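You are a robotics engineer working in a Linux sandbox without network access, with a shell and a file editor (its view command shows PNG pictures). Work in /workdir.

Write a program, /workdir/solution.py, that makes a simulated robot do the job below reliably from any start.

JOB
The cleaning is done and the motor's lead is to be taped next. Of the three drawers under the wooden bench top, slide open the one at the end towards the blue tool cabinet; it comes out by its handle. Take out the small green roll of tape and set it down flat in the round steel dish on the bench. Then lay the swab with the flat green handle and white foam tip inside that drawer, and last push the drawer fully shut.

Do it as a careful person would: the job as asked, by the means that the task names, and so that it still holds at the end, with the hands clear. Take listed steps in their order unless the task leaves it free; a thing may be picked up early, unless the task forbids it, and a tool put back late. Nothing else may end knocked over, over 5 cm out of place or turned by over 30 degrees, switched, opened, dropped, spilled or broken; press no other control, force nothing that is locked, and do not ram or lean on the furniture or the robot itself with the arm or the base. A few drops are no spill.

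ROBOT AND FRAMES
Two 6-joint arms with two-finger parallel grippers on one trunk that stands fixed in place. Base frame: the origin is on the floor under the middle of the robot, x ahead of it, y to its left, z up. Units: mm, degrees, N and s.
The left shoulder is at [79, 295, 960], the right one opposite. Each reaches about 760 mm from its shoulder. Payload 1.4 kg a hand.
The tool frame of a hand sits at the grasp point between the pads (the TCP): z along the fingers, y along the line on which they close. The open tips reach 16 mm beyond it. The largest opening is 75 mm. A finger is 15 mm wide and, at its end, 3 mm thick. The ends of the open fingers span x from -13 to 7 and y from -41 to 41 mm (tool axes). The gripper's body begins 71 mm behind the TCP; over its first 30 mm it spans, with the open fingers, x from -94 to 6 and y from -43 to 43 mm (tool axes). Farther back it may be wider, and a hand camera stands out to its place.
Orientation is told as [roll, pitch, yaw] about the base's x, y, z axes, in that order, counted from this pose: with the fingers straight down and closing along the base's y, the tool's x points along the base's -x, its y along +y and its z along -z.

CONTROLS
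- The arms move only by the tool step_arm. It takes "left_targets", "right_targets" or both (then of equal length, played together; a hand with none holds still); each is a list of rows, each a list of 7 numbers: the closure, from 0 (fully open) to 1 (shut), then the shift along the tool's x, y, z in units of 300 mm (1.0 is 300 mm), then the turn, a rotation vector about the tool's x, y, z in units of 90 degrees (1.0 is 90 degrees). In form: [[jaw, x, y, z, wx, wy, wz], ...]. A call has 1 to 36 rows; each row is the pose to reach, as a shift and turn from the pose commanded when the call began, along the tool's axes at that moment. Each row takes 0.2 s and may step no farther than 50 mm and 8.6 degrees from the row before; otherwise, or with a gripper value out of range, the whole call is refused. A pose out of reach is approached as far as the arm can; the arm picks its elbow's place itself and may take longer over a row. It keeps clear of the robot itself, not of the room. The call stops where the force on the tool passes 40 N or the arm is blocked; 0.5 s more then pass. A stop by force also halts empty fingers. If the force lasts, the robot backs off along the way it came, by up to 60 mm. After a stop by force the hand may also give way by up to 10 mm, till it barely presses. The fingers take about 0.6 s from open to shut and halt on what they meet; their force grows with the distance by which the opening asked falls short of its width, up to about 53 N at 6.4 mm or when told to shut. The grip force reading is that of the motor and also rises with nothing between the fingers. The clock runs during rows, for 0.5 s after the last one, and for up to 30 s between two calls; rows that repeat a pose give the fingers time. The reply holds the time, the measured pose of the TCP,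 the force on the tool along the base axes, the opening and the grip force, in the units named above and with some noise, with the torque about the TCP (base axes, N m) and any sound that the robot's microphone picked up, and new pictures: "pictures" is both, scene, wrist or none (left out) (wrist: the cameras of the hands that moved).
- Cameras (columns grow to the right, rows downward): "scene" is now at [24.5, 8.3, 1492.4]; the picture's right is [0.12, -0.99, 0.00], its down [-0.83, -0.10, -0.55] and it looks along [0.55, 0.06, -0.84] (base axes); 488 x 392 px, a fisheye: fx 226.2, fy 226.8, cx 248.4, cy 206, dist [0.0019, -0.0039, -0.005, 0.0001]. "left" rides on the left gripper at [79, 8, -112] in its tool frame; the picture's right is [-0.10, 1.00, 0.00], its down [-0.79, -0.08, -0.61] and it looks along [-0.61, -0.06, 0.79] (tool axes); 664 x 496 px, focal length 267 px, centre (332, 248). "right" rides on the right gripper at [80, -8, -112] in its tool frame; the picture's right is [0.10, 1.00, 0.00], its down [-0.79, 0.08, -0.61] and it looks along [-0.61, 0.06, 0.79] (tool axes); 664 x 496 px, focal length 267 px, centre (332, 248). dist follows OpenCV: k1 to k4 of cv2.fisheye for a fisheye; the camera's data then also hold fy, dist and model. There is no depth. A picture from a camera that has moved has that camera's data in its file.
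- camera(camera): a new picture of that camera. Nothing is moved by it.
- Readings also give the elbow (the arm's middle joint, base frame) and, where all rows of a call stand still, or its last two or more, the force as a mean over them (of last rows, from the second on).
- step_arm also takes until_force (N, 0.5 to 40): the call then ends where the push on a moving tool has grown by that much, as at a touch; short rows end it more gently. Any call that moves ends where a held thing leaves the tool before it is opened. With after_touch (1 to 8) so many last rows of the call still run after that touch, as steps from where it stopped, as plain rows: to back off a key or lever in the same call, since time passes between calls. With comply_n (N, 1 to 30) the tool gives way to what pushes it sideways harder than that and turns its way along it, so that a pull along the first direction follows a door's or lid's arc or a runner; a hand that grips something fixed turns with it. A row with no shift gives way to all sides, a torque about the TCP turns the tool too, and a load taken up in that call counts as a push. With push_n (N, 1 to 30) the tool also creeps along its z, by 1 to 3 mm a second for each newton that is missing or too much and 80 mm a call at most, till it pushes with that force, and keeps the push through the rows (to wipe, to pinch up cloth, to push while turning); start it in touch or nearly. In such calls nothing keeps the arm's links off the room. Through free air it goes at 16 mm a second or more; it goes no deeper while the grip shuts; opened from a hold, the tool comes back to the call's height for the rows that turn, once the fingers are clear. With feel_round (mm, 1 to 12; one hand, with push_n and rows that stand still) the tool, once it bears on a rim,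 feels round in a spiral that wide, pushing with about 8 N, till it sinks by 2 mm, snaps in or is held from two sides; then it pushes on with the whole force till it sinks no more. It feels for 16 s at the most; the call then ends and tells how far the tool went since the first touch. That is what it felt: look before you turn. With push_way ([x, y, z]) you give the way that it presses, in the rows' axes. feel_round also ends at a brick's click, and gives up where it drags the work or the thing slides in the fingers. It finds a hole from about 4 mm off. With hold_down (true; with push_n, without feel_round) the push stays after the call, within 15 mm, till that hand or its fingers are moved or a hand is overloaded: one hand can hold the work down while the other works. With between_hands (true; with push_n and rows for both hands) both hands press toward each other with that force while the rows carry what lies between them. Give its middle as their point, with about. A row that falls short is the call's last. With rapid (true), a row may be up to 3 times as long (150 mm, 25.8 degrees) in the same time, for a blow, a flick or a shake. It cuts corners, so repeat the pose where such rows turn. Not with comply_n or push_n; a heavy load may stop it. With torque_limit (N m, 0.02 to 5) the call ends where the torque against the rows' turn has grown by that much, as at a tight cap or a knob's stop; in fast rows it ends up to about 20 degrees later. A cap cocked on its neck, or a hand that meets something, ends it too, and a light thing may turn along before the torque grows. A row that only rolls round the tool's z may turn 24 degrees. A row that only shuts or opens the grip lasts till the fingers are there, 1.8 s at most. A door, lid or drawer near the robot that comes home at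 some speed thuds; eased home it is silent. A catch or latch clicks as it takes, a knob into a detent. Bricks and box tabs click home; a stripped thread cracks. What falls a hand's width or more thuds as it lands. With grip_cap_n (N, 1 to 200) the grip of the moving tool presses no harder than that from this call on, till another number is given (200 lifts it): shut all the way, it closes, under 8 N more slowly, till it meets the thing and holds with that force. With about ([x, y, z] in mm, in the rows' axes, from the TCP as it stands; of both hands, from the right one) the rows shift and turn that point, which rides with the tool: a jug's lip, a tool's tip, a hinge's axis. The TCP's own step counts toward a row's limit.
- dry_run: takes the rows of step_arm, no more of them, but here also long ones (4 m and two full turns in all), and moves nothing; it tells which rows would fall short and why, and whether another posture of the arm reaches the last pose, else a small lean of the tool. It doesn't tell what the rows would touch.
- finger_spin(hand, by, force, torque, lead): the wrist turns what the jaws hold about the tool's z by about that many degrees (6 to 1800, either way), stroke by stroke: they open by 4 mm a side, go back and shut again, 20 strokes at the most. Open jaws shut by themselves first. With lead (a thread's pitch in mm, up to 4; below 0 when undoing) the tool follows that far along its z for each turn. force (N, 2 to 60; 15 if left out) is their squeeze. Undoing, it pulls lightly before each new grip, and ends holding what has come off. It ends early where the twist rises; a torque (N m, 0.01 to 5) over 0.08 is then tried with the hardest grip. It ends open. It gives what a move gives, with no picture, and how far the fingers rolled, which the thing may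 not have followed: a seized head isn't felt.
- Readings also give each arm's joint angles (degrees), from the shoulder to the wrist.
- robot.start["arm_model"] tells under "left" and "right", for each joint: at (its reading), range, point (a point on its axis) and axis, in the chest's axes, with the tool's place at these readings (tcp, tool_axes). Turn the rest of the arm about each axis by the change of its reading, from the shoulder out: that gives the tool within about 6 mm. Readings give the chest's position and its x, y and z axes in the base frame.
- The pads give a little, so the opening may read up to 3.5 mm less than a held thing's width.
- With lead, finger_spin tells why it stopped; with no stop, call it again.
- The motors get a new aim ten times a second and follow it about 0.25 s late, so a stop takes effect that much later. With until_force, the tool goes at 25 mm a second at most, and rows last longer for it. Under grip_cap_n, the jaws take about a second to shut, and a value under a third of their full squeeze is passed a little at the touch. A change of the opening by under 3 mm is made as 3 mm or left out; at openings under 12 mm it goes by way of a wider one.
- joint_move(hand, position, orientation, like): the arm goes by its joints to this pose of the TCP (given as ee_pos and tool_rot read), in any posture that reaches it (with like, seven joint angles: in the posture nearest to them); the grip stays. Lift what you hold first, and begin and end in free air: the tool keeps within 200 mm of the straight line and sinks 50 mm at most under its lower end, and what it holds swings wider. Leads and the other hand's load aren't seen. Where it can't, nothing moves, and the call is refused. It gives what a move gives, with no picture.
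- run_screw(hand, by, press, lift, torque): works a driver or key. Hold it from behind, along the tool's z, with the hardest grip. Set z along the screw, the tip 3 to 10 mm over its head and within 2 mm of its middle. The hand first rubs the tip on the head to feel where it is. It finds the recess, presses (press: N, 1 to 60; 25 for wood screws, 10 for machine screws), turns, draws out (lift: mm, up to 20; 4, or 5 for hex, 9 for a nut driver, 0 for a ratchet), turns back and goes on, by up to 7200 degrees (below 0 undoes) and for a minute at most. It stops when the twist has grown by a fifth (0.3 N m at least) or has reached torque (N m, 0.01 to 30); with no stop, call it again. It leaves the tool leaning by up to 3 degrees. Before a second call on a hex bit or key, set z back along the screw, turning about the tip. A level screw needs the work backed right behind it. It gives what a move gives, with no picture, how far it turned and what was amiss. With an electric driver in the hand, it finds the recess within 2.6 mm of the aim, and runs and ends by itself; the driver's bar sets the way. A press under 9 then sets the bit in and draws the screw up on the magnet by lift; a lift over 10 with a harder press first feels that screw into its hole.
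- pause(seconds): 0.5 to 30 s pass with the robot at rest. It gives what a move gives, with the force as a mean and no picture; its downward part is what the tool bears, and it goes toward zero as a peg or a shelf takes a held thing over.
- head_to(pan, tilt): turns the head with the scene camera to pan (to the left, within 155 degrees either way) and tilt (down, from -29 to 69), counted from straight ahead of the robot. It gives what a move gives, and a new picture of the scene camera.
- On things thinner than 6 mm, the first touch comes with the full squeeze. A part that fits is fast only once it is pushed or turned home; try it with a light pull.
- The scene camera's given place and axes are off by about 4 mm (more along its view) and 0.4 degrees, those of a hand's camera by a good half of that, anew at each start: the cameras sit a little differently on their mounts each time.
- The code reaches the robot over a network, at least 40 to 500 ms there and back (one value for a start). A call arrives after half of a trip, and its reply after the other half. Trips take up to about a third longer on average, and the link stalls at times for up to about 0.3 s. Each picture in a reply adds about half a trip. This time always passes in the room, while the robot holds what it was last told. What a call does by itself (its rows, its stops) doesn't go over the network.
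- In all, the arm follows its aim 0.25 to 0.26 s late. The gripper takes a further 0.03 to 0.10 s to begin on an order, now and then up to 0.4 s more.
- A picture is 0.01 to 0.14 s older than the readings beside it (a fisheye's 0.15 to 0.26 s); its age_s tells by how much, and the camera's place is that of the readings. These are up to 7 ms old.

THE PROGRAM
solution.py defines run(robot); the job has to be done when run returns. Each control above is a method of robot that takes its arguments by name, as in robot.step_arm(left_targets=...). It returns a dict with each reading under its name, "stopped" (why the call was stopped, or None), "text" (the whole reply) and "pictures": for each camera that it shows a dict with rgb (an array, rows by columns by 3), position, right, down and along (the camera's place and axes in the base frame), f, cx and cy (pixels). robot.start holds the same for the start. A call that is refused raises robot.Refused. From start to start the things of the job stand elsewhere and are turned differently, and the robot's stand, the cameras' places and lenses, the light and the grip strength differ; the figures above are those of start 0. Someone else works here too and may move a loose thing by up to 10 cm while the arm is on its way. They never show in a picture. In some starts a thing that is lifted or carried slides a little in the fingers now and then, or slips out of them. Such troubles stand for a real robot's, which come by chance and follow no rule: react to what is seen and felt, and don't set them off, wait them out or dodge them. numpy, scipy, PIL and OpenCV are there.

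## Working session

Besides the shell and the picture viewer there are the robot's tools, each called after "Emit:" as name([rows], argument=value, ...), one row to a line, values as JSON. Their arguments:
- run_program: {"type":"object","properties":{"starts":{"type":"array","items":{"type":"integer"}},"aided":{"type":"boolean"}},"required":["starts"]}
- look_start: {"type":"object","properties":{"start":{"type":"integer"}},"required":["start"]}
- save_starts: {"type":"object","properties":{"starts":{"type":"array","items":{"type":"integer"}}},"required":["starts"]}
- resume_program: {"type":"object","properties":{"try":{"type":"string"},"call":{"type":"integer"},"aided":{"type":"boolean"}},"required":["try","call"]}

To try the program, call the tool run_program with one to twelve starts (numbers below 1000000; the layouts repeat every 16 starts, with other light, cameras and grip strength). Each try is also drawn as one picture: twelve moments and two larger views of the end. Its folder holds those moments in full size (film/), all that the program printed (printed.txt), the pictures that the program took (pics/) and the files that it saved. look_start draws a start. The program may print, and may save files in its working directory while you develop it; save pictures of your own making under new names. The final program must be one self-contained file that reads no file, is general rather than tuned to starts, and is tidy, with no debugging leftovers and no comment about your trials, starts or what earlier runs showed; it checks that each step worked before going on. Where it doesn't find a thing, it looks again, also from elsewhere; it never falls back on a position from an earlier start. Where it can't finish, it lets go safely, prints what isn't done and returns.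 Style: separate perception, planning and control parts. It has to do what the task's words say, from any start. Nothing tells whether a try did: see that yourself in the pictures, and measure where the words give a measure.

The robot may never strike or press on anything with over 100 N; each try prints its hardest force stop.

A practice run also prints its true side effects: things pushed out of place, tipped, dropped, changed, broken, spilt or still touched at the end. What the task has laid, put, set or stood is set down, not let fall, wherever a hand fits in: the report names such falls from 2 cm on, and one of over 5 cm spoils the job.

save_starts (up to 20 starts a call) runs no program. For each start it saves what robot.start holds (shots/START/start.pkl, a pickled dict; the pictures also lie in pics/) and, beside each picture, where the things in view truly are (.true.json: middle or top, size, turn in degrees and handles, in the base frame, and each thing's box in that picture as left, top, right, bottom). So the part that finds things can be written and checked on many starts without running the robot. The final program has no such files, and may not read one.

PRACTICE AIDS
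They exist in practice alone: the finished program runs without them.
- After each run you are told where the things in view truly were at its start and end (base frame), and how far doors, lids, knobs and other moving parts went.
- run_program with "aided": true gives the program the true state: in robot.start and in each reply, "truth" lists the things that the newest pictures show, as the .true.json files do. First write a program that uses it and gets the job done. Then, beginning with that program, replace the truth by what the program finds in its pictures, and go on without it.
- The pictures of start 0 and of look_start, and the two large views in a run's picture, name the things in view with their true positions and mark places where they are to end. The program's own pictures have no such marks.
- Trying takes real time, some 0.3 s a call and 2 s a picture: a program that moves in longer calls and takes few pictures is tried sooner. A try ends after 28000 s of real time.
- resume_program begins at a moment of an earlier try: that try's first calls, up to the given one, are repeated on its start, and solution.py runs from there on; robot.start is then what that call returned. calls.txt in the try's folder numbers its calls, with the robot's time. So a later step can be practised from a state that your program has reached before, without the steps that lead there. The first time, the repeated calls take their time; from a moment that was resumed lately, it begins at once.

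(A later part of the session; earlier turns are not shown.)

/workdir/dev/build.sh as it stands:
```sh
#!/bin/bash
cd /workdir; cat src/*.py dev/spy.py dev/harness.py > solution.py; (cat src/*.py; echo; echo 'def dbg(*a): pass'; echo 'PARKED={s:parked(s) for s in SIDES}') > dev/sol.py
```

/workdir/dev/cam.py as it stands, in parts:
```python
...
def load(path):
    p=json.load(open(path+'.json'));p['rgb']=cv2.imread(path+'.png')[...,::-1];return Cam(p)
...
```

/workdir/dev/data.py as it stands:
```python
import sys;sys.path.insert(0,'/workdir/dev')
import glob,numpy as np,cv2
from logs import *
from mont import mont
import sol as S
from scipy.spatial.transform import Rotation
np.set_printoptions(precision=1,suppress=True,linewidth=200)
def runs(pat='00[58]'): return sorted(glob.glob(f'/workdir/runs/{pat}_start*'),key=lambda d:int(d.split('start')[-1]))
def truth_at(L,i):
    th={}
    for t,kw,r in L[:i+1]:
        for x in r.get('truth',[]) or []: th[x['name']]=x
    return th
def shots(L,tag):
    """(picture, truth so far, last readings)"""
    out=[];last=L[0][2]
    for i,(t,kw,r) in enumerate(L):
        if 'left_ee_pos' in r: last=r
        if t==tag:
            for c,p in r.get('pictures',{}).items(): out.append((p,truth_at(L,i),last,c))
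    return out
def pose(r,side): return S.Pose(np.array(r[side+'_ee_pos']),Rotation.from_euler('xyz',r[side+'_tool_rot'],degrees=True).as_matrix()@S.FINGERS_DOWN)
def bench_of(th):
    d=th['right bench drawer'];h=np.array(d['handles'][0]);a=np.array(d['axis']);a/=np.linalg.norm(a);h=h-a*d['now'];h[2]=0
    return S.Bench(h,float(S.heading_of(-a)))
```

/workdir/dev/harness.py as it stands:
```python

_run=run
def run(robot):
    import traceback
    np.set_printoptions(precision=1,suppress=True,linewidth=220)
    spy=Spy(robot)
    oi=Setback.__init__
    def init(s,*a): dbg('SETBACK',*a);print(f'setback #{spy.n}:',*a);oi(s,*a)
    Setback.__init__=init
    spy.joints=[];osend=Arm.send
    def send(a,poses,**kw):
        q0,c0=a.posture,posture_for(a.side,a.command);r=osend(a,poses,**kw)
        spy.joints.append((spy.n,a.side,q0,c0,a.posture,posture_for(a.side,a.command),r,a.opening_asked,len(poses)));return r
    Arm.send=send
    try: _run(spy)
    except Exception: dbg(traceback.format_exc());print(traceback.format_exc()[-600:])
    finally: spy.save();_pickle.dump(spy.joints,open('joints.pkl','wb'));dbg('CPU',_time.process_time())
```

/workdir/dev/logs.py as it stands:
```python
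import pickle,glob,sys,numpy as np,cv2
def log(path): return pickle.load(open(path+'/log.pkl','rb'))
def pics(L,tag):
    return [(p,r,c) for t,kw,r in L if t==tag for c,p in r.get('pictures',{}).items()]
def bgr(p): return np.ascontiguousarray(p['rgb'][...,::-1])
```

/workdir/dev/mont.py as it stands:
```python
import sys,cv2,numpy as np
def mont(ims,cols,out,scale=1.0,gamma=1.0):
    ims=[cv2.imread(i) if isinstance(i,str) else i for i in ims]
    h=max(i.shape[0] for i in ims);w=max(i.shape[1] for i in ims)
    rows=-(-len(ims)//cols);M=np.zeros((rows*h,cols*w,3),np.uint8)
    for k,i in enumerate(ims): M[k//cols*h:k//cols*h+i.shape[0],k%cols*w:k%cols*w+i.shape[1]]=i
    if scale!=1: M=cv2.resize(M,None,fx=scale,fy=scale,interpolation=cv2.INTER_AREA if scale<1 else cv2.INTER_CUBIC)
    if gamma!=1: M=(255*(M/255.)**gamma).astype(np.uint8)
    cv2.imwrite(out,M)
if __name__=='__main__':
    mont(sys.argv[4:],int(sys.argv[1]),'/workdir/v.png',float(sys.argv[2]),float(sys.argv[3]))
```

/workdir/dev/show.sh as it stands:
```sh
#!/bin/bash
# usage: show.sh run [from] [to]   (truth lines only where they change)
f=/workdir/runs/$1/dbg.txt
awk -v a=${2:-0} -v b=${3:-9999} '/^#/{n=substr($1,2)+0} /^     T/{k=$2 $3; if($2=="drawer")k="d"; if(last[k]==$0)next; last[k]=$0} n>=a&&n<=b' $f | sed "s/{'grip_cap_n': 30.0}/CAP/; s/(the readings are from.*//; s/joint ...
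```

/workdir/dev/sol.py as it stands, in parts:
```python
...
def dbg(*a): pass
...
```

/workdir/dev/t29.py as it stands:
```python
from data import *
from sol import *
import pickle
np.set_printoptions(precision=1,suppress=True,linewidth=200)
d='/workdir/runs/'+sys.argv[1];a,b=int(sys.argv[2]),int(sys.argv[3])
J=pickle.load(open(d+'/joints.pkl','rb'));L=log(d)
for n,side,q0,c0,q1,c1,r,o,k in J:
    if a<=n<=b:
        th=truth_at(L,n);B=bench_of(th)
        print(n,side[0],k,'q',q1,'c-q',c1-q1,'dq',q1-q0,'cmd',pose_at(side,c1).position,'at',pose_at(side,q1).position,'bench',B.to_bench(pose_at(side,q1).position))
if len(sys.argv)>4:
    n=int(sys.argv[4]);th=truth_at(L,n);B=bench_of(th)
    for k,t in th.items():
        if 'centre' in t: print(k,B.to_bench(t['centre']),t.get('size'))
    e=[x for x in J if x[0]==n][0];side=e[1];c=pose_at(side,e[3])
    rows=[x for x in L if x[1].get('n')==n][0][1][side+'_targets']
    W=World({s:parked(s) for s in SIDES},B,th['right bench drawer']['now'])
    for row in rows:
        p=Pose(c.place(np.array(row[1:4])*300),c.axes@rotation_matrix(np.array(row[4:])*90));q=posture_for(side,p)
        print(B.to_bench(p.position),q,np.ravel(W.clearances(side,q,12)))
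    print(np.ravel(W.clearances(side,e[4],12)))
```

View /workdir/v.png

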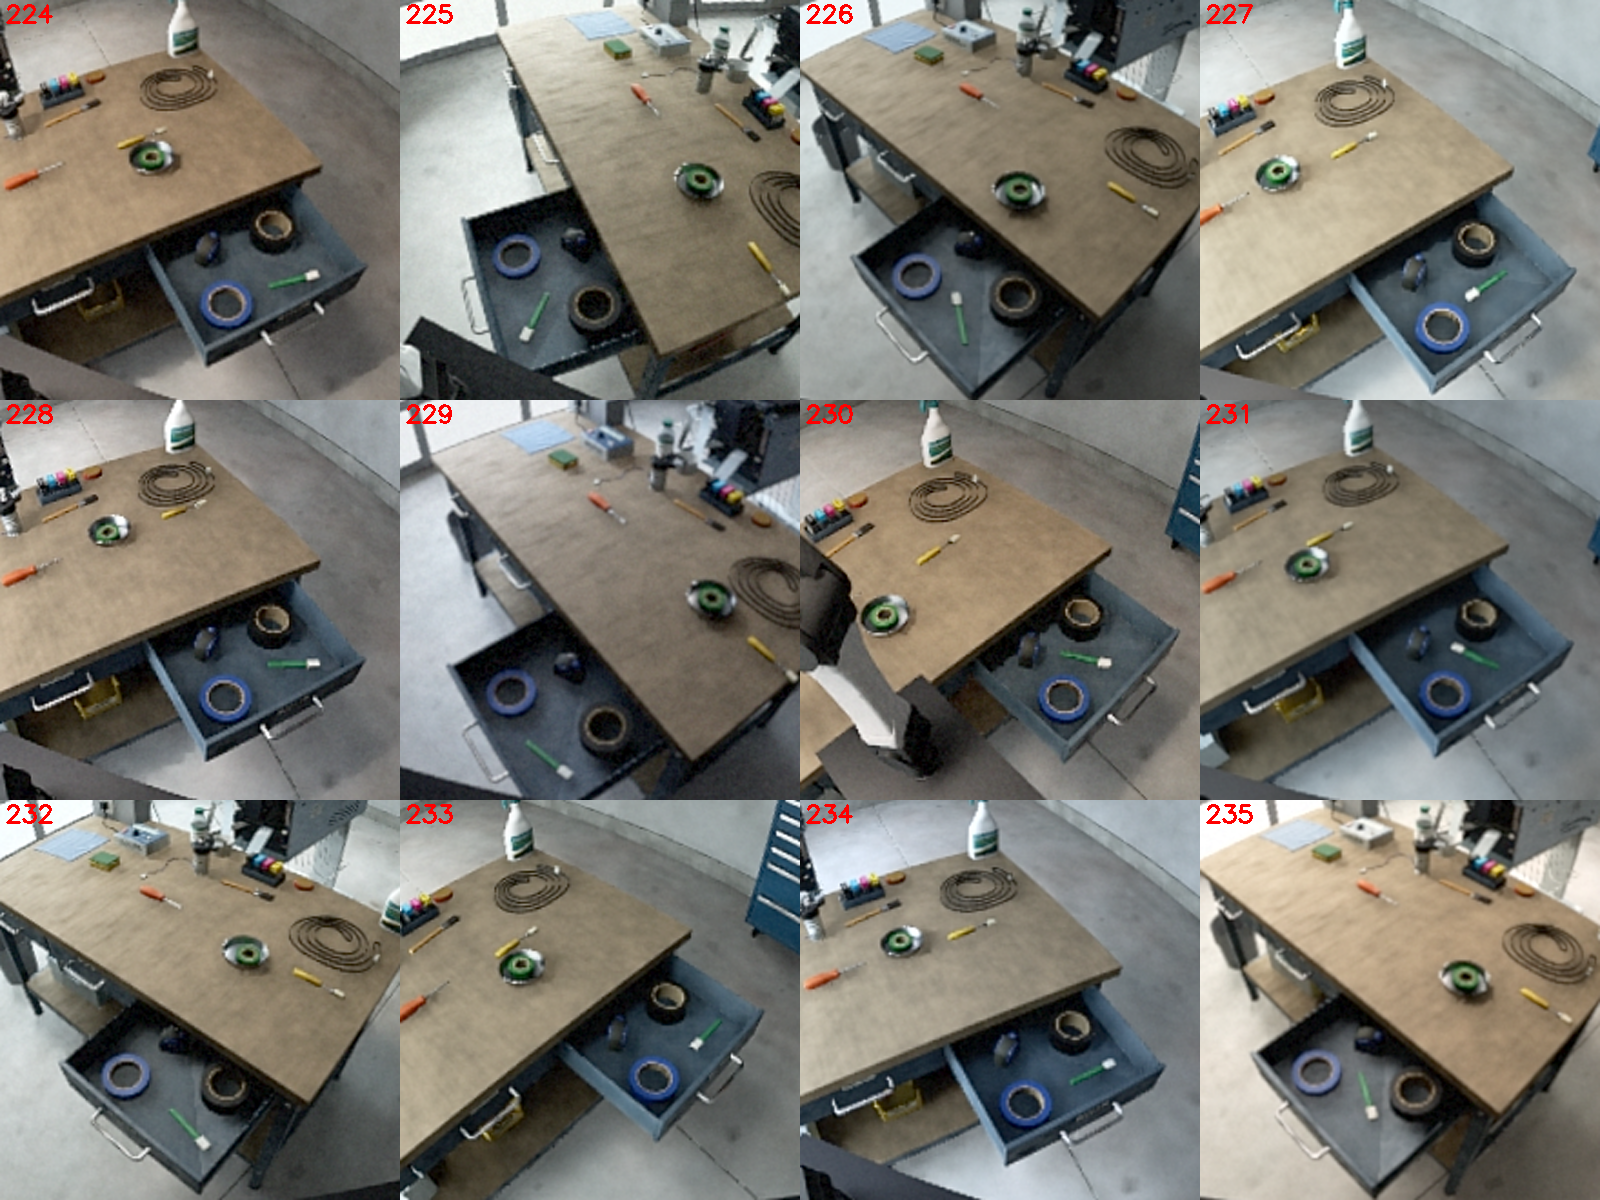

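```bash
cd /workdir; python3 - <<'E'
import cv2,numpy as np
fs=['123_right','127_scene','132_right','138_right','143_scene','148_right']
t=[]
for f in fs:
    a=cv2.imread(f'runs/030_start232/pics/{f}.png')
    if 'scene' in f: a=a[70:290,110:400]
    a=cv2.resize(a,(530,396),interpolation=cv2.INTER_CUBIC);cv2.putText(a,f,(5,22),0,0.8,(0,0,255),2);t.append(a)
cv2.imwrite('v.png',np.vstack([np.hstack(t[:3]),np.hstack(t[3:])]))
E
cp solution.py /tmp/final_030.py
```

```text
(no output)
```

View /workdir/v.png

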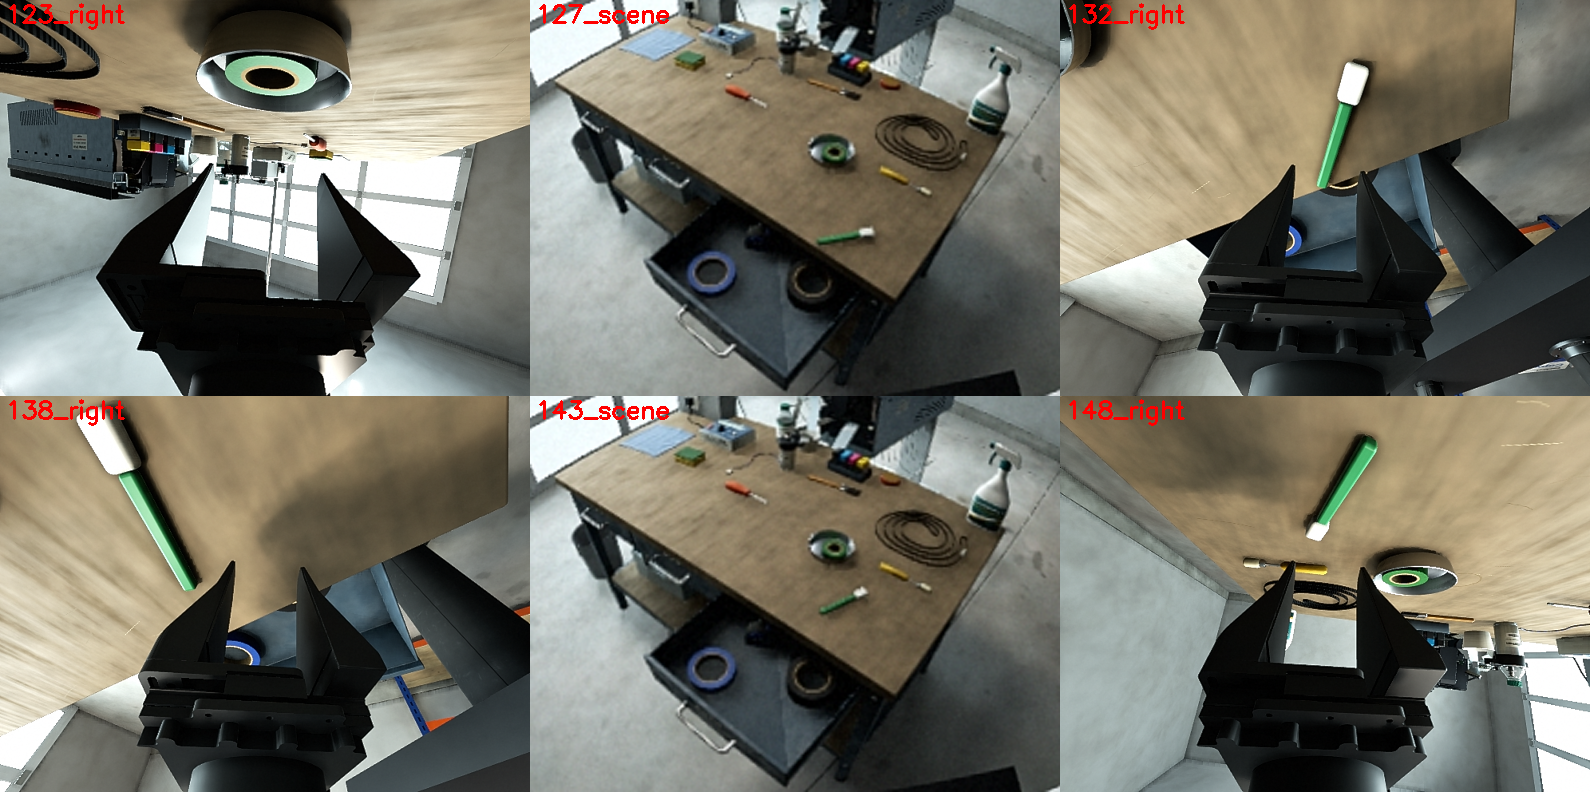

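```bash
cd /workdir; dev/build.sh
```

```text
(no output)
```

Emit:
run_program(starts=[232,236,237,238,239,240,241,242,243,244,245,247], aided=true)

```text
start 232: the program ran to its end; ended at 435 s after 164 calls; force stops 0; side effects: none; picture: runs/031_start232/film.png
truly, at the start (base frame, mm): right bench drawer middle [678.0, -184.0, 691.0], slid to 0.0 (shut 0.0, open 330.0); steel parts dish middle [775.0, -199.0, 813.0], turned 61.0 degrees; foam swab middle [515.0, -187.0, 806.0], turned -83.0 degrees
truly, at the end (base frame, mm): right bench drawer middle [678.0, -184.0, 691.0], slid to -0.0 (shut 0.0, open 330.0); insulating tape middle [760.0, -207.0, 813.0], turned -147.0 degrees; steel parts dish middle [774.0, -202.0, 813.0], turned 62.0 degrees
truly, parts that move: right bench drawer slides from 0 (shut) to 330 (open) mm: 0 at the start, 0 to 265.2 on the way, -0 at the end; middle bench drawer slides from 0 (shut) to 330 (open) mm: 0 at the start, 0 to 0 on the way, 0 at the end
Done: the tape is in the dish, and the swab is in the shut drawer.

start 236: the program ran to its end; ended at 332 s after 126 calls; force stops 0; side effects: none; picture: runs/031_start236/film.png
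truly, at the start (base frame, mm): right bench drawer middle [678.0, -43.0, 691.0], slid to 0.0 (shut 0.0, open 330.0); steel parts dish middle [680.0, -141.0, 813.0], turned 133.0 degrees; foam swab middle [528.0, -110.0, 806.0], turned -138.0 degrees; felt oiler middle [611.0, -276.0, 807.0], turned -132.0 degrees
truly, at the end (base frame, mm): right bench drawer middle [678.0, -43.0, 691.0], slid to -0.0 (shut 0.0, open 330.0); insulating tape middle [684.0, -141.0, 813.0], turned 33.0 degrees; steel parts dish middle [680.0, -140.0, 813.0], turned 133.0 degrees
truly, parts that move: right bench drawer slides from 0 (shut) to 330 (open) mm: 0 at the start, 0 to 302 on the way, -0 at the end; middle bench drawer slides from 0 (shut) to 330 (open) mm: 0 at the start, 0 to 0 on the way, 0 at the end
Done: the tape is in the dish, and the swab is in the shut drawer.

start 237: the program ran to its end; ended at 318 s after 119 calls; force stops 0; side effects: none; picture: runs/031_start237/film.png
truly, at the start (base frame, mm): right bench drawer middle [607.0, -43.0, 691.0], slid to 0.0 (shut 0.0, open 330.0); steel parts dish middle [630.0, -128.0, 813.0], turned 69.0 degrees; foam swab middle [451.0, -119.0, 806.0], turned -101.0 degrees; felt oiler middle [542.0, -275.0, 807.0], turned -132.0 degrees; new belt clip middle [675.0, -414.0, 810.0], turned -135.0 degrees
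truly, at the end (base frame, mm): right bench drawer middle [607.0, -43.0, 691.0], slid to 0.0 (shut 0.0, open 330.0); insulating tape middle [630.0, -131.0, 813.0], turned 149.0 degrees; steel parts dish middle [630.0, -128.0, 813.0], turned 69.0 degrees
truly, parts that move: right bench drawer slides from 0 (shut) to 330 (open) mm: 0 at the start, 0 to 303.4 on the way, 0 at the end; middle bench drawer slides from 0 (shut) to 330 (open) mm: 0 at the start, 0 to 0 on the way, 0 at the end
Done: the tape is in the dish, and the swab is in the shut drawer.

start 238: the program ran to its end; ended at 332 s after 124 calls; force stops 0; side effects: none; picture: runs/031_start238/film.png
truly, at the start (base frame, mm): right bench drawer middle [678.0, -113.0, 691.0], slid to 0.0 (shut 0.0, open 330.0); steel parts dish middle [714.0, -151.0, 813.0], turned -31.0 degrees; foam swab middle [540.0, -130.0, 806.0], turned 46.0 degrees; felt oiler middle [645.0, -313.0, 807.0], turned -132.0 degrees
truly, at the end (base frame, mm): right bench drawer middle [678.0, -113.0, 691.0], slid to 0.0 (shut 0.0, open 330.0); insulating tape middle [720.0, -150.0, 813.0], turned 51.0 degrees; steel parts dish middle [714.0, -151.0, 813.0], turned -31.0 degrees
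truly, parts that move: right bench drawer slides from 0 (shut) to 330 (open) mm: 0 at the start, 0 to 304.4 on the way, 0 at the end
Done: the tape is in the dish, and the swab is in the shut drawer.

start 239: the program ran to its end; ended at 431 s after 157 calls; force stops 0; side effects: none; picture: runs/031_start239/film.png
truly, at the start (base frame, mm): right bench drawer middle [607.0, -113.0, 691.0], slid to 0.0 (shut 0.0, open 330.0); steel parts dish middle [758.0, -107.0, 813.0], turned 26.0 degrees; foam swab middle [548.0, -90.0, 806.0], turned -120.0 degrees; felt oiler middle [605.0, -283.0, 807.0], turned -132.0 degrees; new belt clip middle [675.0, -485.0, 810.0], turned -135.0 degrees
truly, at the end (base frame, mm): right bench drawer middle [607.0, -113.0, 691.0], slid to -0.0 (shut 0.0, open 330.0); insulating tape middle [749.0, -114.0, 813.0], turned -33.0 degrees; steel parts dish middle [756.0, -110.0, 813.0], turned 25.0 degrees
truly, parts that move: right bench drawer slides from 0 (shut) to 330 (open) mm: 0 at the start, 0 to 303.7 on the way, -0 at the end; middle bench drawer slides from 0 (shut) to 330 (open) mm: 0 at the start, 0 to 0 on the way, 0 at the end; motor pulley turns from 0 (shut) to 360 (open) degrees: -0 at the start, -0 to -0 on the way, -0 at the end
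Done: the tape is in the dish, and the swab is in the shut drawer.

start 240: the program ran to its end; ended at 361 s after 139 calls; force stops 0; side effects: none; picture: runs/031_start240/film.png
truly, at the start (base frame, mm): right bench drawer middle [750.0, 254.0, 691.0], slid to 0.0 (shut 0.0, open 330.0); steel parts dish middle [692.0, 346.0, 813.0], turned 125.0 degrees; foam swab middle [439.0, 443.0, 806.0], turned -31.0 degrees; middle bench drawer middle [452.0, 551.0, 691.0], slid to 0.0 (shut 0.0, open 330.0); star screwdriver middle [567.0, 615.0, 813.0], turned 45.0 degrees; sponge middle [378.0, 873.0, 816.0]
truly, at the end (base frame, mm): right bench drawer middle [750.0, 254.0, 691.0], slid to -0.0 (shut 0.0, open 330.0); insulating tape middle [696.0, 345.0, 813.0], turned 118.0 degrees; steel parts dish middle [692.0, 346.0, 813.0], turned 125.0 degrees
truly, parts that move: right bench drawer slides from 0 (shut) to 330 (open) mm: 0 at the start, 0 to 292.6 on the way, -0 at the end; middle bench drawer slides from 0 (shut) to 330 (open) mm: 0 at the start, 0 to 0 on the way, 0 at the end; left bench drawer slides from 0 (shut) to 330 (open) mm: 0 at the start, 0 to 0 on the way, 0 at the end
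Done: the tape is in the dish, and the swab is in the shut drawer.

start 241: the program ran to its end; ended at 465 s after 160 calls; force stops 2, the hardest at 40 N; side effects: none; picture: runs/031_start241/film.png
truly, at the start (base frame, mm): right bench drawer middle [607.0, 99.0, 691.0], slid to 0.0 (shut 0.0, open 330.0); steel parts dish middle [709.0, 69.0, 813.0], turned -128.0 degrees; foam swab middle [416.0, -4.0, 806.0], turned -179.0 degrees; felt oiler middle [543.0, -133.0, 807.0], turned -132.0 degrees; new belt clip middle [675.0, -273.0, 810.0], turned -135.0 degrees
truly, at the end (base frame, mm): right bench drawer middle [607.0, 99.0, 691.0], slid to -0.0 (shut 0.0, open 330.0); insulating tape middle [709.0, 67.0, 813.0], turned -30.0 degrees; steel parts dish middle [709.0, 69.0, 813.0], turned -128.0 degrees
truly, parts that move: right bench drawer slides from 0 (shut) to 330 (open) mm: 0 at the start, 0 to 296.1 on the way, -0 at the end; middle bench drawer slides from 0 (shut) to 330 (open) mm: 0 at the start, 0 to 0 on the way, 0 at the end
setback #74: the swab is not where it was
setback #89: the left arm was stopped on its way
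setback #101: the left arm was stopped on its way
Done: the tape is in the dish, and the swab is in the shut drawer.

start 242: the program ran to its end; ended at 361 s after 127 calls; force stops 0; side effects: none; picture: runs/031_start242/film.png
truly, at the start (base frame, mm): right bench drawer middle [678.0, -114.0, 691.0], slid to 0.0 (shut 0.0, open 330.0); steel parts dish middle [660.0, -36.0, 813.0], turned -147.0 degrees; foam swab middle [565.0, -174.0, 806.0], turned 41.0 degrees
truly, at the end (base frame, mm): right bench drawer middle [678.0, -114.0, 691.0], slid to -0.0 (shut 0.0, open 330.0); insulating tape middle [648.0, -43.0, 813.0], turned 163.0 degrees; steel parts dish middle [657.0, -37.0, 813.0], turned -147.0 degrees
truly, parts that move: right bench drawer slides from 0 (shut) to 330 (open) mm: 0 at the start, 0 to 284.9 on the way, -0 at the end; middle bench drawer slides from 0 (shut) to 330 (open) mm: 0 at the start, 0 to 0 on the way, 0 at the end
Done: the tape is in the dish, and the swab is in the shut drawer.

start 243: the program ran to its end; ended at 318 s after 119 calls; force stops 0; side effects: none; picture: runs/031_start243/film.png
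truly, at the start (base frame, mm): right bench drawer middle [715.0, 147.0, 691.0], slid to 0.0 (shut 0.0, open 330.0); steel parts dish middle [651.0, 396.0, 813.0], turned -54.0 degrees; foam swab middle [430.0, 235.0, 806.0], turned 114.0 degrees; middle bench drawer middle [417.0, 445.0, 691.0], slid to 0.0 (shut 0.0, open 330.0); star screwdriver middle [531.0, 509.0, 813.0], turned 45.0 degrees
truly, at the end (base frame, mm): right bench drawer middle [715.0, 147.0, 691.0], slid to -0.0 (shut 0.0, open 330.0); insulating tape middle [658.0, 398.0, 813.0], turned -129.0 degrees; steel parts dish middle [651.0, 396.0, 813.0], turned -54.0 degrees; foam swab middle [737.0, 94.0, 674.0], turned 135.0 degrees; left bench drawer middle [119.0, 743.0, 691.0], slid to 0.0 (shut 0.0, open 330.0)
truly, parts that move: right bench drawer slides from 0 (shut) to 330 (open) mm: 0 at the start, 0 to 306.6 on the way, -0 at the end; middle bench drawer slides from 0 (shut) to 330 (open) mm: 0 at the start, 0 to 0 on the way, 0 at the end; left bench drawer slides from 0 (shut) to 330 (open) mm: 0 at the start, 0 to 0 on the way, 0 at the end; motor pulley turns from 0 (shut) to 360 (open) degrees: -0 at the start, -0 to -0 on the way, -0 at the end; volts dial turns from 0 (shut) to 240 (open) degrees: 0 at the start, 0 to 0 on the way, 0 at the end
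Done: the tape is in the dish, and the swab is in the shut drawer.

start 244: the program ran to its end; ended at 339 s after 134 calls; force stops 0; side effects: none; picture: runs/031_start244/film.png
truly, at the start (base frame, mm): right bench drawer middle [750.0, 254.0, 691.0], slid to 0.0 (shut 0.0, open 330.0); steel parts dish middle [744.0, 482.0, 813.0], turned -162.0 degrees; foam swab middle [708.0, 209.0, 806.0], turned 34.0 degrees; star screwdriver middle [566.0, 615.0, 813.0], turned 45.0 degrees; middle bench drawer middle [452.0, 551.0, 691.0], slid to 0.0 (shut 0.0, open 330.0); motor lead plug middle [512.0, 760.0, 806.0], turned 135.0 degrees
truly, at the end (base frame, mm): right bench drawer middle [750.0, 254.0, 691.0], slid to -0.0 (shut 0.0, open 330.0); insulating tape middle [737.0, 480.0, 813.0], turned -26.0 degrees; steel parts dish middle [744.0, 482.0, 813.0], turned -162.0 degrees
truly, parts that move: right bench drawer slides from 0 (shut) to 330 (open) mm: 0 at the start, 0 to 293.3 on the way, -0 at the end; middle bench drawer slides from 0 (shut) to 330 (open) mm: 0 at the start, 0 to 0 on the way, 0 at the end; motor pulley turns from 0 (shut) to 360 (open) degrees: -0 at the start, -0 to -0 on the way, -0 at the end; left bench drawer slides from 0 (shut) to 330 (open) mm: 0 at the start, 0 to 0 on the way, 0 at the end
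Done: the tape is in the dish, and the swab is in the shut drawer.

start 245: the program ran to its end; ended at 347 s after 132 calls; force stops 0; side effects: none; picture: runs/031_start245/film.png
truly, at the start (base frame, mm): right bench drawer middle [607.0, -43.0, 691.0], slid to 0.0 (shut 0.0, open 330.0); steel parts dish middle [668.0, -143.0, 813.0], turned 52.0 degrees; foam swab middle [466.0, -181.0, 806.0], turned -129.0 degrees; felt oiler middle [533.0, -284.0, 807.0], turned -132.0 degrees
truly, at the end (base frame, mm): right bench drawer middle [607.0, -43.0, 691.0], slid to -0.0 (shut 0.0, open 330.0); insulating tape middle [672.0, -145.0, 813.0], turned 37.0 degrees; steel parts dish middle [668.0, -143.0, 813.0], turned 52.0 degrees
truly, parts that move: right bench drawer slides from 0 (shut) to 330 (open) mm: 0 at the start, 0 to 304.2 on the way, -0 at the end; middle bench drawer slides from 0 (shut) to 330 (open) mm: 0 at the start, 0 to 0 on the way, 0 at the end; spray bottle trigger turns from 0 (shut) to 20 (open) degrees: -0 at the start, -0 to -0 on the way, -0 at the end
Done: the tape is in the dish, and the swab is in the shut drawer.

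start 247: the program ran to its end; ended at 585 s after 202 calls; force stops 0; side effects: none; picture: runs/031_start247/film.png
truly, at the start (base frame, mm): right bench drawer middle [821.0, 183.0, 691.0], slid to 0.0 (shut 0.0, open 330.0); steel parts dish middle [693.0, 357.0, 813.0], turned 142.0 degrees; foam swab middle [573.0, 418.0, 806.0], turned -123.0 degrees; middle bench drawer middle [523.0, 481.0, 691.0], slid to 0.0 (shut 0.0, open 330.0); left bench drawer middle [225.0, 778.0, 691.0], slid to 0.0 (shut 0.0, open 330.0); sponge middle [449.0, 803.0, 816.0]; star screwdriver middle [637.0, 544.0, 813.0], turned 45.0 degrees
truly, at the end (base frame, mm): right bench drawer middle [821.0, 183.0, 691.0], slid to -0.0 (shut 0.0, open 330.0); insulating tape middle [698.0, 357.0, 813.0], turned 21.0 degrees; steel parts dish middle [693.0, 357.0, 813.0], turned 143.0 degrees
truly, parts that move: right bench drawer slides from 0 (shut) to 330 (open) mm: 0 at the start, 0 to 330 on the way, -0 at the end; middle bench drawer slides from 0 (shut) to 330 (open) mm: 0 at the start, 0 to 0 on the way, 0 at the end; left bench drawer slides from 0 (shut) to 330 (open) mm: 0 at the start, 0 to 0 on the way, 0 at the end; motor pulley turns from 0 (shut) to 360 (open) degrees: -0 at the start, -0 to -0 on the way, -0 at the end; tester power switch turns from -12 (shut) to 12 (open) degrees: -12 at the start, -12 to -12 on the way, -12 at the end; volts dial turns from 0 (shut) to 240 (open) degrees: 0 at the start, 0 to 0 on the way, 0 at the end
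Done: the tape is in the dish, and the swab is in the shut drawer.
```

```bash
cd /workdir; dev/show.sh 031_start241 70 122 | grep -v "fit \|camera"
```

```text
SEEN swab [411.9 -29.8 814.6] 179.93 [ 1.  -3.5 -1. ]
#71 t=184.1 l n=8 p=[412.2 -34.8 896.4] F=[-7.4 7.4 -2.4] o=44.5 g=0.0   
#72 t=186.6 l n=9 p=[412.1 -28.2 853.0] F=[5.7 -6.9 0.8] o=44.5 g=0.0   
     T swab [479.0 -44.0 806.0] -169.0 1
#73 pause t=188.4 [412.1 -28.1 853.0] [5.2 -5.9 1.5] [-121.9 -517.2 1003.6] [0.2 -0.2 0.5]
SETBACK the swab is not where it was
#75 t=192.9 l n=8 p=[411.7 -32.6 900.2] F=[-9.8 10.3 -2.3] o=44.5 g=0.0   
#76 t=203.4 l n=36 p=[-120.4 501.8 1008.2] F=[2.8 -1.7 -1.8] o=44.5 g=0.1   
#77 t=204.7 l n=3 p=[-122.2 515.0 1004.4] F=[4.1 -4.6 -3.1] o=44.5 g=0.1   
#78 head_to {'pan': 22.616862352956442 'tilt': 55.0} 
OPENED 294.26
LOCATED swab [475.6 -43.7 806. ] -170.31 [698.6  67.7 800. ]
TAKE left t25.0 h10 [471.1 -44.5 817.1] hov[-10.2  -1.7  70. ] peek27 goal=False q=[-42.5  59.4  52.7  51.9  19.5 -49.5]
#79 t=221.9 l n=22 p=[329.5 211.3 1006.1] F=[3.1 0.2 2.2] o=44.5 g=0.0   
#80 t=225.6 l n=15 p=[444.2 -52.9 904.7] F=[-6.2 6.9 -1.3] o=44.5 g=0.1   
#81 pause t=227.4 [444.3 -53.0 904.8] [-5.5 5.3 -1.2] [-121.9 -517.2 1003.5] [-0.9 0.2 0.0]
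SEEN swab [474.7 -70.9 819. ] -167.53 [ 0.9 -3.6 -3.1]
#83 t=233.6 l n=18 p=[458.1 -74.8 900.1] F=[-7.0 8.4 -2.8] o=44.5 g=0.0   
#84 t=236.4 l n=10 p=[469.3 -68.8 846.7] F=[2.7 -3.7 1.0] o=44.5 g=0.0   
#85 t=237.6 l n=2 p=[470.0 -73.3 862.9] F=[8.5 -9.5 0.7] o=44.5 g=0.1   
#86 pause t=239.5 [470.3 -73.8 863.7] [2.3 -2.8 -0.7] [-121.9 -517.2 1003.5] [0.1 0.7 0.2]
SEEN swab [474.1 -73.3 819.7] -167.41 [ 3.6 -2.7 -3.3]
#88 t=244.1 l n=10 p=[474.5 -80.9 854.1] F=[-17.0 18.1 4.3] o=44.5 g=0.0   
#89 t=245.0 l n=1 p=[466.9 -70.8 831.9] F=[7.3 -8.4 -0.5] o=44.5 g=0.1  stopped in row 1 (left hand): the force on the tool passed its limit at 40 N 
SETBACK the left arm was stopped on its way
#90 t=246.9 l n=6 p=[466.2 -79.7 935.8] F=[-3.4 3.4 -0.8] o=44.5 g=0.1   
#91 joint_move
#92 t=258.0 l n=36 p=[-51.7 578.9 1024.3] F=[0.1 4.9 3.6] o=44.5 g=0.1   
#93 t=260.1 l n=7 p=[-121.4 515.2 1003.9] F=[3.3 -4.8 -3.6] o=44.5 g=0.1   
#94 head_to {'pan': 22.616862352956442 'tilt': 55.0} 
OPENED 294.26
LOCATED swab [475.7 -43.7 806. ] -170.31 [698.6  67.7 800. ]
TAKE left t-20.0 h-158 [472.2 -45.  817.5] hov[-7.8 -3.1 70. ] peek27 goal=False q=[-49.9  58.9  59.6  55.   18.9 109.5]
#95 t=275.9 l n=21 p=[338.3 236.6 1005.9] F=[4.6 -0.5 2.2] o=44.5 g=0.0   
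#96 t=281.2 l n=23 p=[464.5 -53.3 904.5] F=[-2.6 3.2 0.0] o=44.5 g=0.1   
#97 pause t=283.1 [464.6 -53.3 904.4] [-2.6 3.1 0.3] [-122.0 -517.2 1003.5] [-0.4 -0.4 0.3]
SEEN swab [474.5 -75.5 822.9] -167.82 [ 4.  -2.8 -2.7]
#99 t=289.9 l n=20 p=[481.6 -108.5 879.8] F=[-6.0 9.6 -1.1] o=44.5 g=0.2   
#100 t=290.9 l n=1 p=[483.9 -106.0 872.8] F=[-7.1 9.7 0.6] o=44.5 g=0.1   
#101 t=291.9 l n=2 p=[476.9 -100.9 858.3] F=[-4.9 8.0 0.4] o=44.5 g=0.0  stopped in row 2 (left hand): the force on the tool passed its limit at 40 N 
SETBACK the left arm was stopped on its way
#102 joint_move
#103 t=301.5 l n=27 p=[318.2 634.8 1040.1] F=[7.0 6.5 4.6] o=44.5 g=0.0   
#104 t=306.6 l n=22 p=[-122.8 520.2 1007.2] F=[0.1 0.0 1.7] o=44.5 g=0.1   
#105 head_to {'pan': 22.616862352956442 'tilt': 55.0} 
OPENED 294.26
LOCATED swab [475.6 -43.7 806. ] -170.31 [698.4  67.7 800. ]
TAKE left t45.0 h-2 [467.9 -43.3 815.6] hov[-17.3   0.7  70. ] peek27 goal=False q=[-46.6  44.5  88.7  11.2  29.6 -34.6]
#106 t=322.8 l n=22 p=[331.7 214.7 1007.3] F=[-3.1 0.2 -1.7] o=44.5 g=0.1   
#107 t=326.6 l n=16 p=[434.0 -44.2 902.0] F=[-4.1 6.1 1.1] o=44.5 g=0.2   
#108 pause t=328.5 [433.8 -44.4 902.1] [-2.2 3.6 0.5] [-122.0 -517.3 1003.5] [0.2 0.4 -0.5]
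SEEN swab [471.8 -63.  821.7] -167.79 [-4.5 -4.5 -2.5]
#110 t=331.6 l n=2 p=[447.5 -64.7 903.3] F=[-3.0 4.8 -0.2] o=44.5 g=0.1   
#111 t=333.1 l n=4 p=[463.7 -61.1 855.4] F=[-2.0 2.1 1.4] o=44.5 g=0.1   
#112 pause t=334.9 [463.7 -61.0 855.4] [-0.7 1.3 1.0] [-122.0 -517.3 1003.5] [-0.5 0.5 0.5]
SEEN swab [474.1 -61.8 823. ] -167.66 [-5.3 -5.  -2.2]
#114 t=337.4 l n=2 p=[466.7 -61.2 848.7] F=[-0.8 -0.5 2.8] o=44.5 g=0.1   
#115 t=338.2 l n=1 p=[464.1 -63.1 840.7] F=[-0.5 0.5 3.3] o=44.5 g=0.0   
#116 t=339.1 l n=1 p=[467.1 -61.2 836.5] F=[-1.6 1.1 2.3] o=44.5 g=0.0   
#117 t=340.2 l n=2 p=[467.3 -61.5 835.5] F=[-1.4 1.7 5.9] o=44.5 g=0.1   
#118 t=341.0 l n=1 p=[467.2 -61.6 834.9] F=[-1.6 -0.6 7.6] o=44.5 g=0.6   
OFFSET 2.25 [ 3.7 -0.3 13.2]
#119 t=343.7 l n=3 p=[471.7 -62.6 835.4] F=[-1.3 0.3 5.6] o=11.2 g=25.7 CAP  
     T swab [482.0 -44.0 807.0] 179.0 2
#120 t=345.4 l n=5 p=[467.6 -62.3 862.1] F=[1.1 -1.5 -2.7] o=11.2 g=26.3   
     T swab [477.0 -44.0 831.0] 179.0 4
#121 t=347.0 l n=5 p=[448.4 -63.6 904.4] F=[1.4 0.8 -3.3] o=11.2 g=25.2   
     T swab [459.0 -44.0 873.0] 179.0 3
PUT left t40.0 h15 [353.4 291.4 686. ] hov[ 0.  0. 70.] peek27 goal=True q=[ -6.9  43.6 155.5 -57.   13.7 -16.9]
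#122 t=355.9 l n=21 p=[366.3 289.9 771.0] F=[0.2 -0.2 1.7] o=11.2 g=25.9   
     T swab [366.0 292.0 747.0] -164.0 12
```

```bash
cd /workdir; dev/show.sh 031_start232 101 122 | grep -v "fit \|camera"
```

```text
#101 t=268.2 r n=22 p=[330.3 -211.5 1001.6] F=[2.0 1.0 1.7] o=43.6 g=0.0   
#102 t=271.7 r n=14 p=[522.1 -187.0 902.4] F=[-7.5 -1.6 0.0] o=43.6 g=0.0   
#103 pause t=273.6 [-123.3 517.8 1003.8] [-0.3 0.6 0.7] [522.2 -187.1 902.4] [-6.6 -1.9 -1.5]
SEEN swab [ 510.1 -191.4  810.5] -86.23 [ 2.6 -4.6 -3.1]
#105 t=278.2 r n=9 p=[510.1 -192.7 890.4] F=[6.5 3.0 1.5] o=43.6 g=0.0   
#106 t=279.9 r n=5 p=[508.7 -191.0 849.4] F=[-3.3 0.2 1.6] o=43.6 g=0.0   
#107 pause t=281.7 [-123.3 517.8 1003.8] [-0.8 -0.8 0.7] [508.7 -191.1 849.4] [-1.1 0.0 1.4]
SEEN swab [ 509.2 -189.3  808.2] -86.22 [ 2.1 -8.1 -3.1]
#109 t=284.7 r n=5 p=[508.0 -189.4 845.5] F=[7.5 2.0 -0.8] o=43.6 g=0.0   
#110 t=285.8 r n=2 p=[508.7 -187.7 837.9] F=[-3.6 -3.2 1.0] o=43.6 g=0.1   
#111 t=286.9 r n=2 p=[507.8 -191.1 827.4] F=[-6.5 -0.7 1.1] o=43.6 g=0.0   
#112 t=287.9 r n=1 p=[508.8 -187.7 821.1] F=[1.2 -0.6 0.5] o=43.6 g=0.1   
#113 t=288.7 r n=1 p=[509.3 -190.3 819.1] F=[1.5 1.1 4.4] o=43.7 g=0.5   
#114 t=289.6 r n=1 p=[508.6 -187.6 818.3] F=[-0.2 -0.3 9.0] o=43.7 g=0.9   
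#115 t=290.5 r n=1 p=[508.8 -190.0 817.6] F=[-2.3 1.2 9.3] o=43.6 g=0.0   
OFFSET -1.65 [-0.7 -0.4  9.4]
#116 t=291.8 r n=2 p=[509.1 -189.7 820.4] F=[6.5 2.9 1.2] o=43.6 g=0.3   
#117 t=294.5 r n=3 p=[507.5 -189.9 819.2] F=[-2.8 -0.7 1.9] o=11.4 g=26.5 CAP  
     T swab [511.0 -188.0 807.0] -84.0 4
#118 t=296.0 r n=3 p=[512.1 -188.5 847.2] F=[9.4 4.2 -1.3] o=11.3 g=26.5   
     T swab [515.0 -186.0 833.0] -84.0 4
#119 t=297.7 r n=5 p=[510.1 -189.9 891.0] F=[-0.1 0.0 -1.9] o=11.3 g=25.8   
     T swab [513.0 -186.0 877.0] -84.0 4
PUT right t0.0 h45 [390.  -28.6 684.1] hov[ 0.  0. 70.] peek27 goal=True q=[40.  66.5 71.3 42.2  0.  -5.2]
#120 t=308.8 r n=16 p=[398.6 -26.1 768.7] F=[-0.9 -0.7 0.0] o=11.3 g=26.1   
     T swab [404.0 -33.0 757.0] -129.0 1
#121 t=310.3 r n=4 p=[388.4 -28.8 717.1] F=[0.6 0.0 1.6] o=11.3 g=25.9   
     T swab [395.0 -37.0 706.0] -129.0 3
#122 t=311.6 r n=3 p=[392.6 -26.4 696.7] F=[-7.1 -4.5 1.8] o=11.3 g=26.1   
     T swab [398.0 -33.0 685.0] -129.0 2
```

```bash
cd /workdir; cd dev; python3 t29.py 031_start241 79 101 | cut -c1-175; sed -n 315,396p ../src/30_plan.py
```

```text
79 l 22 q [-18.    6.5  91.   76.1  -0.1  -1. ] c-q [-0.1  0.4 -0.1 -0.   0.1  0.9] dq [-148.2   -0.2   -0.2   -0.3   -0.4   -0.6] cmd [ 330.5  211.5 1004.7] at [ 329.5  211.3
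80 l 15 q [-45.2  50.1  50.4  62.1  19.9 -52.2] c-q [-0.1  0.9 -0.7  0.3  0.4 -0.1] dq [-27.2  43.6 -40.6 -14.   20.  -51.2] cmd [444.7 -53.2 900.1] at [444.2 -52.9 904.7] ben
83 l 18 q [-46.9  62.5  28.4  71.8  23.6 -52.5] c-q [-0.1  2.7 -4.6  2.4  0.4 -0.3] dq [ -1.7  12.4 -21.8   9.7   3.7  -0.3] cmd [459.4 -75.8 897. ] at [458.1 -74.8 900.1] ben
84 l 10 q [-45.6  63.9  37.9  62.   23.3 -51.4] c-q [ 0.1  0.7 -0.4  0.1 -0.2  0.3] dq [ 1.3  1.3  9.4 -9.8 -0.3  1. ] cmd [469.7 -68.1 842.2] at [469.3 -68.8 846.7] bench [21
85 l 2 q [-45.9  62.4  37.4  62.3  23.4 -51.4] c-q [-0.2 -0.1 -1.5  0.7 -0.3  0.2] dq [-0.3 -1.5 -0.4  0.2  0.1  0. ] cmd [470.2 -77.  870.3] at [470.  -73.3 862.9] bench [218
88 l 10 q [-46.7  70.8  23.   69.3  25.4 -52.3] c-q [-0.   4.5 -2.   4.3 -0.4  0.3] dq [ -0.8   8.4 -14.2   7.    2.1  -0.9] cmd [459.3 -66.7 819.6] at [474.5 -80.9 854.1] ben
89 l 1 q [-46.6  70.9  27.3  68.6  25.8 -52.4] c-q [0. 0. 0. 0. 0. 0.] dq [ 0.   0.2  4.3 -0.7  0.4 -0.1] cmd [466.9 -70.8 831.9] at [466.9 -70.8 831.9] bench [219.1 208.6 831
90 l 6 q [-46.6  60.9  24.2  72.8  23.3 -52.1] c-q [-0.1  2.5 -0.4  1.4  0.1 -0.3] dq [  0.1 -10.   -3.1   4.2  -2.6   0.3] cmd [461.6 -75.6 913.1] at [466.2 -79.7 935.8] benc
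92 l 36 q [104.    2.9  91.7  72.1  20.5 -25. ] c-q [ 0.3 -0.6  0.5  0.  -0.4  0.7] dq [150.5 -58.8  67.8  -0.9  -2.8  27.1] cmd [ -51.8  575.7 1024.6] at [ -51.7  578.9 1024.
93 l 7 q [130.    6.5  91.5  76.2   0.3  -0.4] c-q [ 0.   0.6 -0.5 -0.2 -0.3  0.4] dq [ 26.    3.6  -0.2   4.  -20.1  24.5] cmd [-122.9  518.  1003.3] at [-121.4  515.2 1003.9
95 l 21 q [-12.8   6.6  90.9  75.8   0.   -0.4] c-q [-0.3  0.2 -0.   0.2  0.   0.3] dq [-142.8    0.1   -0.6   -0.4   -0.3    0. ] cmd [ 337.2  235.6 1005.1] at [ 338.3  236.6
96 l 23 q [-51.1  53.2  50.5  67.9  18.6 108. ] c-q [ 0.2  0.7 -0.3 -0.2  0.4  0.5] dq [-38.3  46.6 -40.4  -7.9  18.6 108.4] cmd [467.5 -51.9 900.6] at [464.5 -53.3 904.5] ben
99 l 20 q [-54.5  70.7  25.3  71.   23.9 105.6] c-q [-0.2  3.  -4.3  2.6  0.6 -0.4] dq [ -3.4  17.5 -25.1   3.1   5.3  -2.5] cmd [ 480.6 -107.6  872.3] at [ 481.6 -108.5  879.
100 l 1 q [-54.2  73.4  21.6  72.9  24.1 105.1] c-q [ 0.2  1.1 -0.6  0.7  0.5 -0.1] dq [ 0.3  2.6 -3.8  1.9  0.2 -0.4] cmd [ 484.4 -101.9  865.7] at [ 483.9 -106.   872.8] ben
101 l 2 q [-54.5  74.5  22.   74.5  23.9 105.2] c-q [0. 0. 0. 0. 0. 0.] dq [-0.2  1.1  0.4  1.6 -0.2  0.1] cmd [ 476.9 -100.9  858.3] at [ 476.9 -100.9  858.3] bench [233.3 23
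    if best[1] is None:
        raise Setback("no arm can slide the drawer")
    return best[1]


# ======================================================================================
# Planning: taking things and setting them down
# ======================================================================================
# The tool comes straight down on a place, with its fingers closing on a level line. A
# thing keeps its angle to the tool, so it is set down at about the tilt it was taken at.

TILTS = np.arange(-30.0, 66.0, 5.0)
HEADINGS = np.arange(0.0, 360.0, 15.0)
STRAIGHT_RISE, HOVERS = 35.0, (70.0, 90.0, 110.0, 130.0)
REACH_BANDS = (0.0, 400.0, 480.0, 540.0, 590.0, 630.0, 680.0)
RELEASE_GAP = 7.0      # by which the fingers part to let go
REST_COST, AWKWARD_COST = 12.0, 60.0


def tightness(room, ample):
    """A cost that sets in below an ample room and grows ever faster towards none."""
    return 18.0 * np.maximum(1 - room / ample, 0)**2


def share_in_sight(world, marks, positions, axes, least, most):
    """How much of the marks a hand's camera sees, past the drawer's walls and between two angles."""
    camera = (positions + axes @ CAMERA_AT)[:, None]
    sight_lines = marks - camera
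    local = sight_lines @ axes
    angle = np.degrees(np.arctan2(-local[..., 0], local[..., 2]))
    at_rim = np.clip((DRAWER_RIM - camera[..., 2]) / np.minimum(sight_lines[..., 2], -1.0), 0, 1)
    u, v, z = np.moveaxis(world.bench.to_bench(camera + at_rim[..., None] * sight_lines), -1, 0)
    past_walls = ((np.abs(u) < DRAWER_INNER_HALF - 4.0) & (v < BENCH_EDGE)
                  & (v > DRAWER_FRONT + DRAWER_PANEL + 4.0 - world.opened))
    return ((angle > least) & (angle < most) & (past_walls | (z > BENCH_TOP))).mean(1)


@dataclass(frozen=True)
class Station:
    """Where an arm takes a thing or sets it down, and the shifts to its first and last look before."""
    side: str
    tool: Pose
    tilt: float
    place: np.ndarray
    hover: np.ndarray
    peek: np.ndarray
    is_goal: bool
    cost: float         # of all that is still to come for the thing


class Stations:
    """The cost of working at each of some places and headings, by arm, place and tilt."""

    def __init__(self, world, thing, places, headings, costs=0.0, margin=None, landmark=None, banks=0.0):
        """With a margin, which is wanted round the thing, they are its goal; else it is taken there."""
        self.world, self.thing, self.margin = world, thing, margin
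        self.is_goal = margin is not None
        self.marks = landmark if self.is_goal else thing.marks
        self.opening = thing.width + RELEASE_GAP if self.is_goal else thing.opening
        self.places = np.broadcast_to(places, (len(headings), 3))
        self.headings = headings
        self.axes = tool_axes(headings[:, None], TILTS, np.reshape(banks, (-1, 1)))
        self.positions = self.places[:, None] - self.axes @ thing.gripped_at
        surface = self.places[:, 2:] - thing.rest
        self.positions[..., 2] += np.maximum(surface + 1.0 - self.lowest(finger_balls(self.opening)), 0)
        shortfall = np.maximum(surface + 2.0 - self.lowest(hand_balls("left")), 0)
        self.positions[..., 2] += shortfall
        self.cost, self.hover = map(np.array, zip(*(self.rate(side) for side in SIDES)))
        self.cost += np.reshape(costs, (-1, 1)) + 0.06 * shortfall**2
        self.cost += world.mishap_costs(self.positions, self.axes)
        self.cost[:, (TILTS < thing.least_tilt) | (shortfall > (30.0 if self.is_goal else 2.0))] = np.inf

    def lowest(self, balls):
        return (self.axes[..., 2, :] @ balls[:, :3].T - balls[:, 3]).min(-1) + self.positions[..., 2]

    def rise(self, indices, height):
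        """Shifts from tool poses to above them; on the bench top the hand also draws back."""
        on_top = self.places[indices // len(TILTS), 2:] > BENCH_TOP
        ahead = self.axes.reshape(-1, 3, 3)[indices, :, 2] * [1, 1, 0]
        return height * UP - 0.7 * max(height - STRAIGHT_RISE, 0) * on_top * ahead

    def rate(self, side):
```

```bash
cd /workdir/dev; cat > t40.py <<'E'
"""least commanded elbow per phase"""
from data import *
from sol import *
import pickle,re,glob
rows=[]
for d in sorted(sum([glob.glob(f'/workdir/runs/{a}_*') for a in sys.argv[1:]],[])):
    try: J={j[0]:j for j in pickle.load(open(d+'/joints.pkl','rb'))}
    except Exception: continue
    ph=None;out=[]
    for l in open(d+'/dbg.txt'):
        m=re.match(r'(TAKE|PUT|STROKE) (\w+) ?(t-?\d+)?',l)
        if m:
            q=re.search(r'q=\[(.*?)\]',l);ph=[m[1],m[2][0],m[3] or '',float(q[1].split()[2]) if q else 0,999,0,'goal=True' in l];out.append(ph)
        m=re.match(r'#(\d+) ',l)
        if m and ph and int(m[1]) in J:
            j=J[int(m[1])];ph[4]=min(ph[4],j[5][2]);ph[5]+='passed its limit' in l
    s=' | '.join(f'{p[0]}{"g"*p[6]} {p[1]} {p[2]} {p[3]:.0f}>{p[4]:.0f}'+'!'*p[5] for p in out if p[4]<31 and p[0]!='STROKE' or p[5])
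    if s: print(d.split('/')[-1],s)
E
python3 t40.py 022 023 024 026 027 031; ls /workdir/runs | grep -c "^02[23467]\|^031"
```

```text
022_start119 TAKE r t35 44>25 | TAKE r t-15 42>24 | PUT r t0 39>25 | TAKE l t20 49>21
022_start129 TAKE l t0 56>21 | PUTg l t0 129>119!
022_start130 PUTg r t40 40>23 | TAKE r t15 52>21
022_start134 PUTg l t10 48>33!!!!!!
022_start138 PUTg l t50 40>24 | TAKE l t35 41>21
022_start143 PUTg r t55 36>26 | TAKE r t15 45>26
022_start167 TAKE r t35 44>31 | TAKE l t20 51>21
024_start119 TAKE r t35 44>21 | TAKE l t35 36>29 | TAKE l t20 50>21 | PUTg l t20 46>31
024_start133 PUTg r t35 53>28
024_start138 PUTg l t50 39>22 | TAKE l t40 48>21
024_start148 PUTg l t55 35>26
026_start209 PUTg l t45 34>28! | TAKE l t20 52>21!
026_start215 TAKE r t30 40>26 | PUT r t5 44>22 | TAKE l t20 53>21
027_start18 PUTg r t40 44>21
027_start209 PUTg l t45 34>28!
027_start215 TAKE r t30 39>30 | PUT r t5 42>26 | TAKE l t40 34>30 | TAKE l t20 52>21
027_start220 PUTg r t35 39>25
027_start222 TAKE r t15 54>30
027_start3 TAKE l t30 47>27
031_start241 TAKE l t25 53>21! | TAKE l t-20 60>21!
031_start242 PUTg r t40 46>23 | TAKE r t15 53>29
031_start245 PUTg r t35 51>27
031_start247 TAKE r t35 48>21 | TAKE l t20 50>21
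49
```

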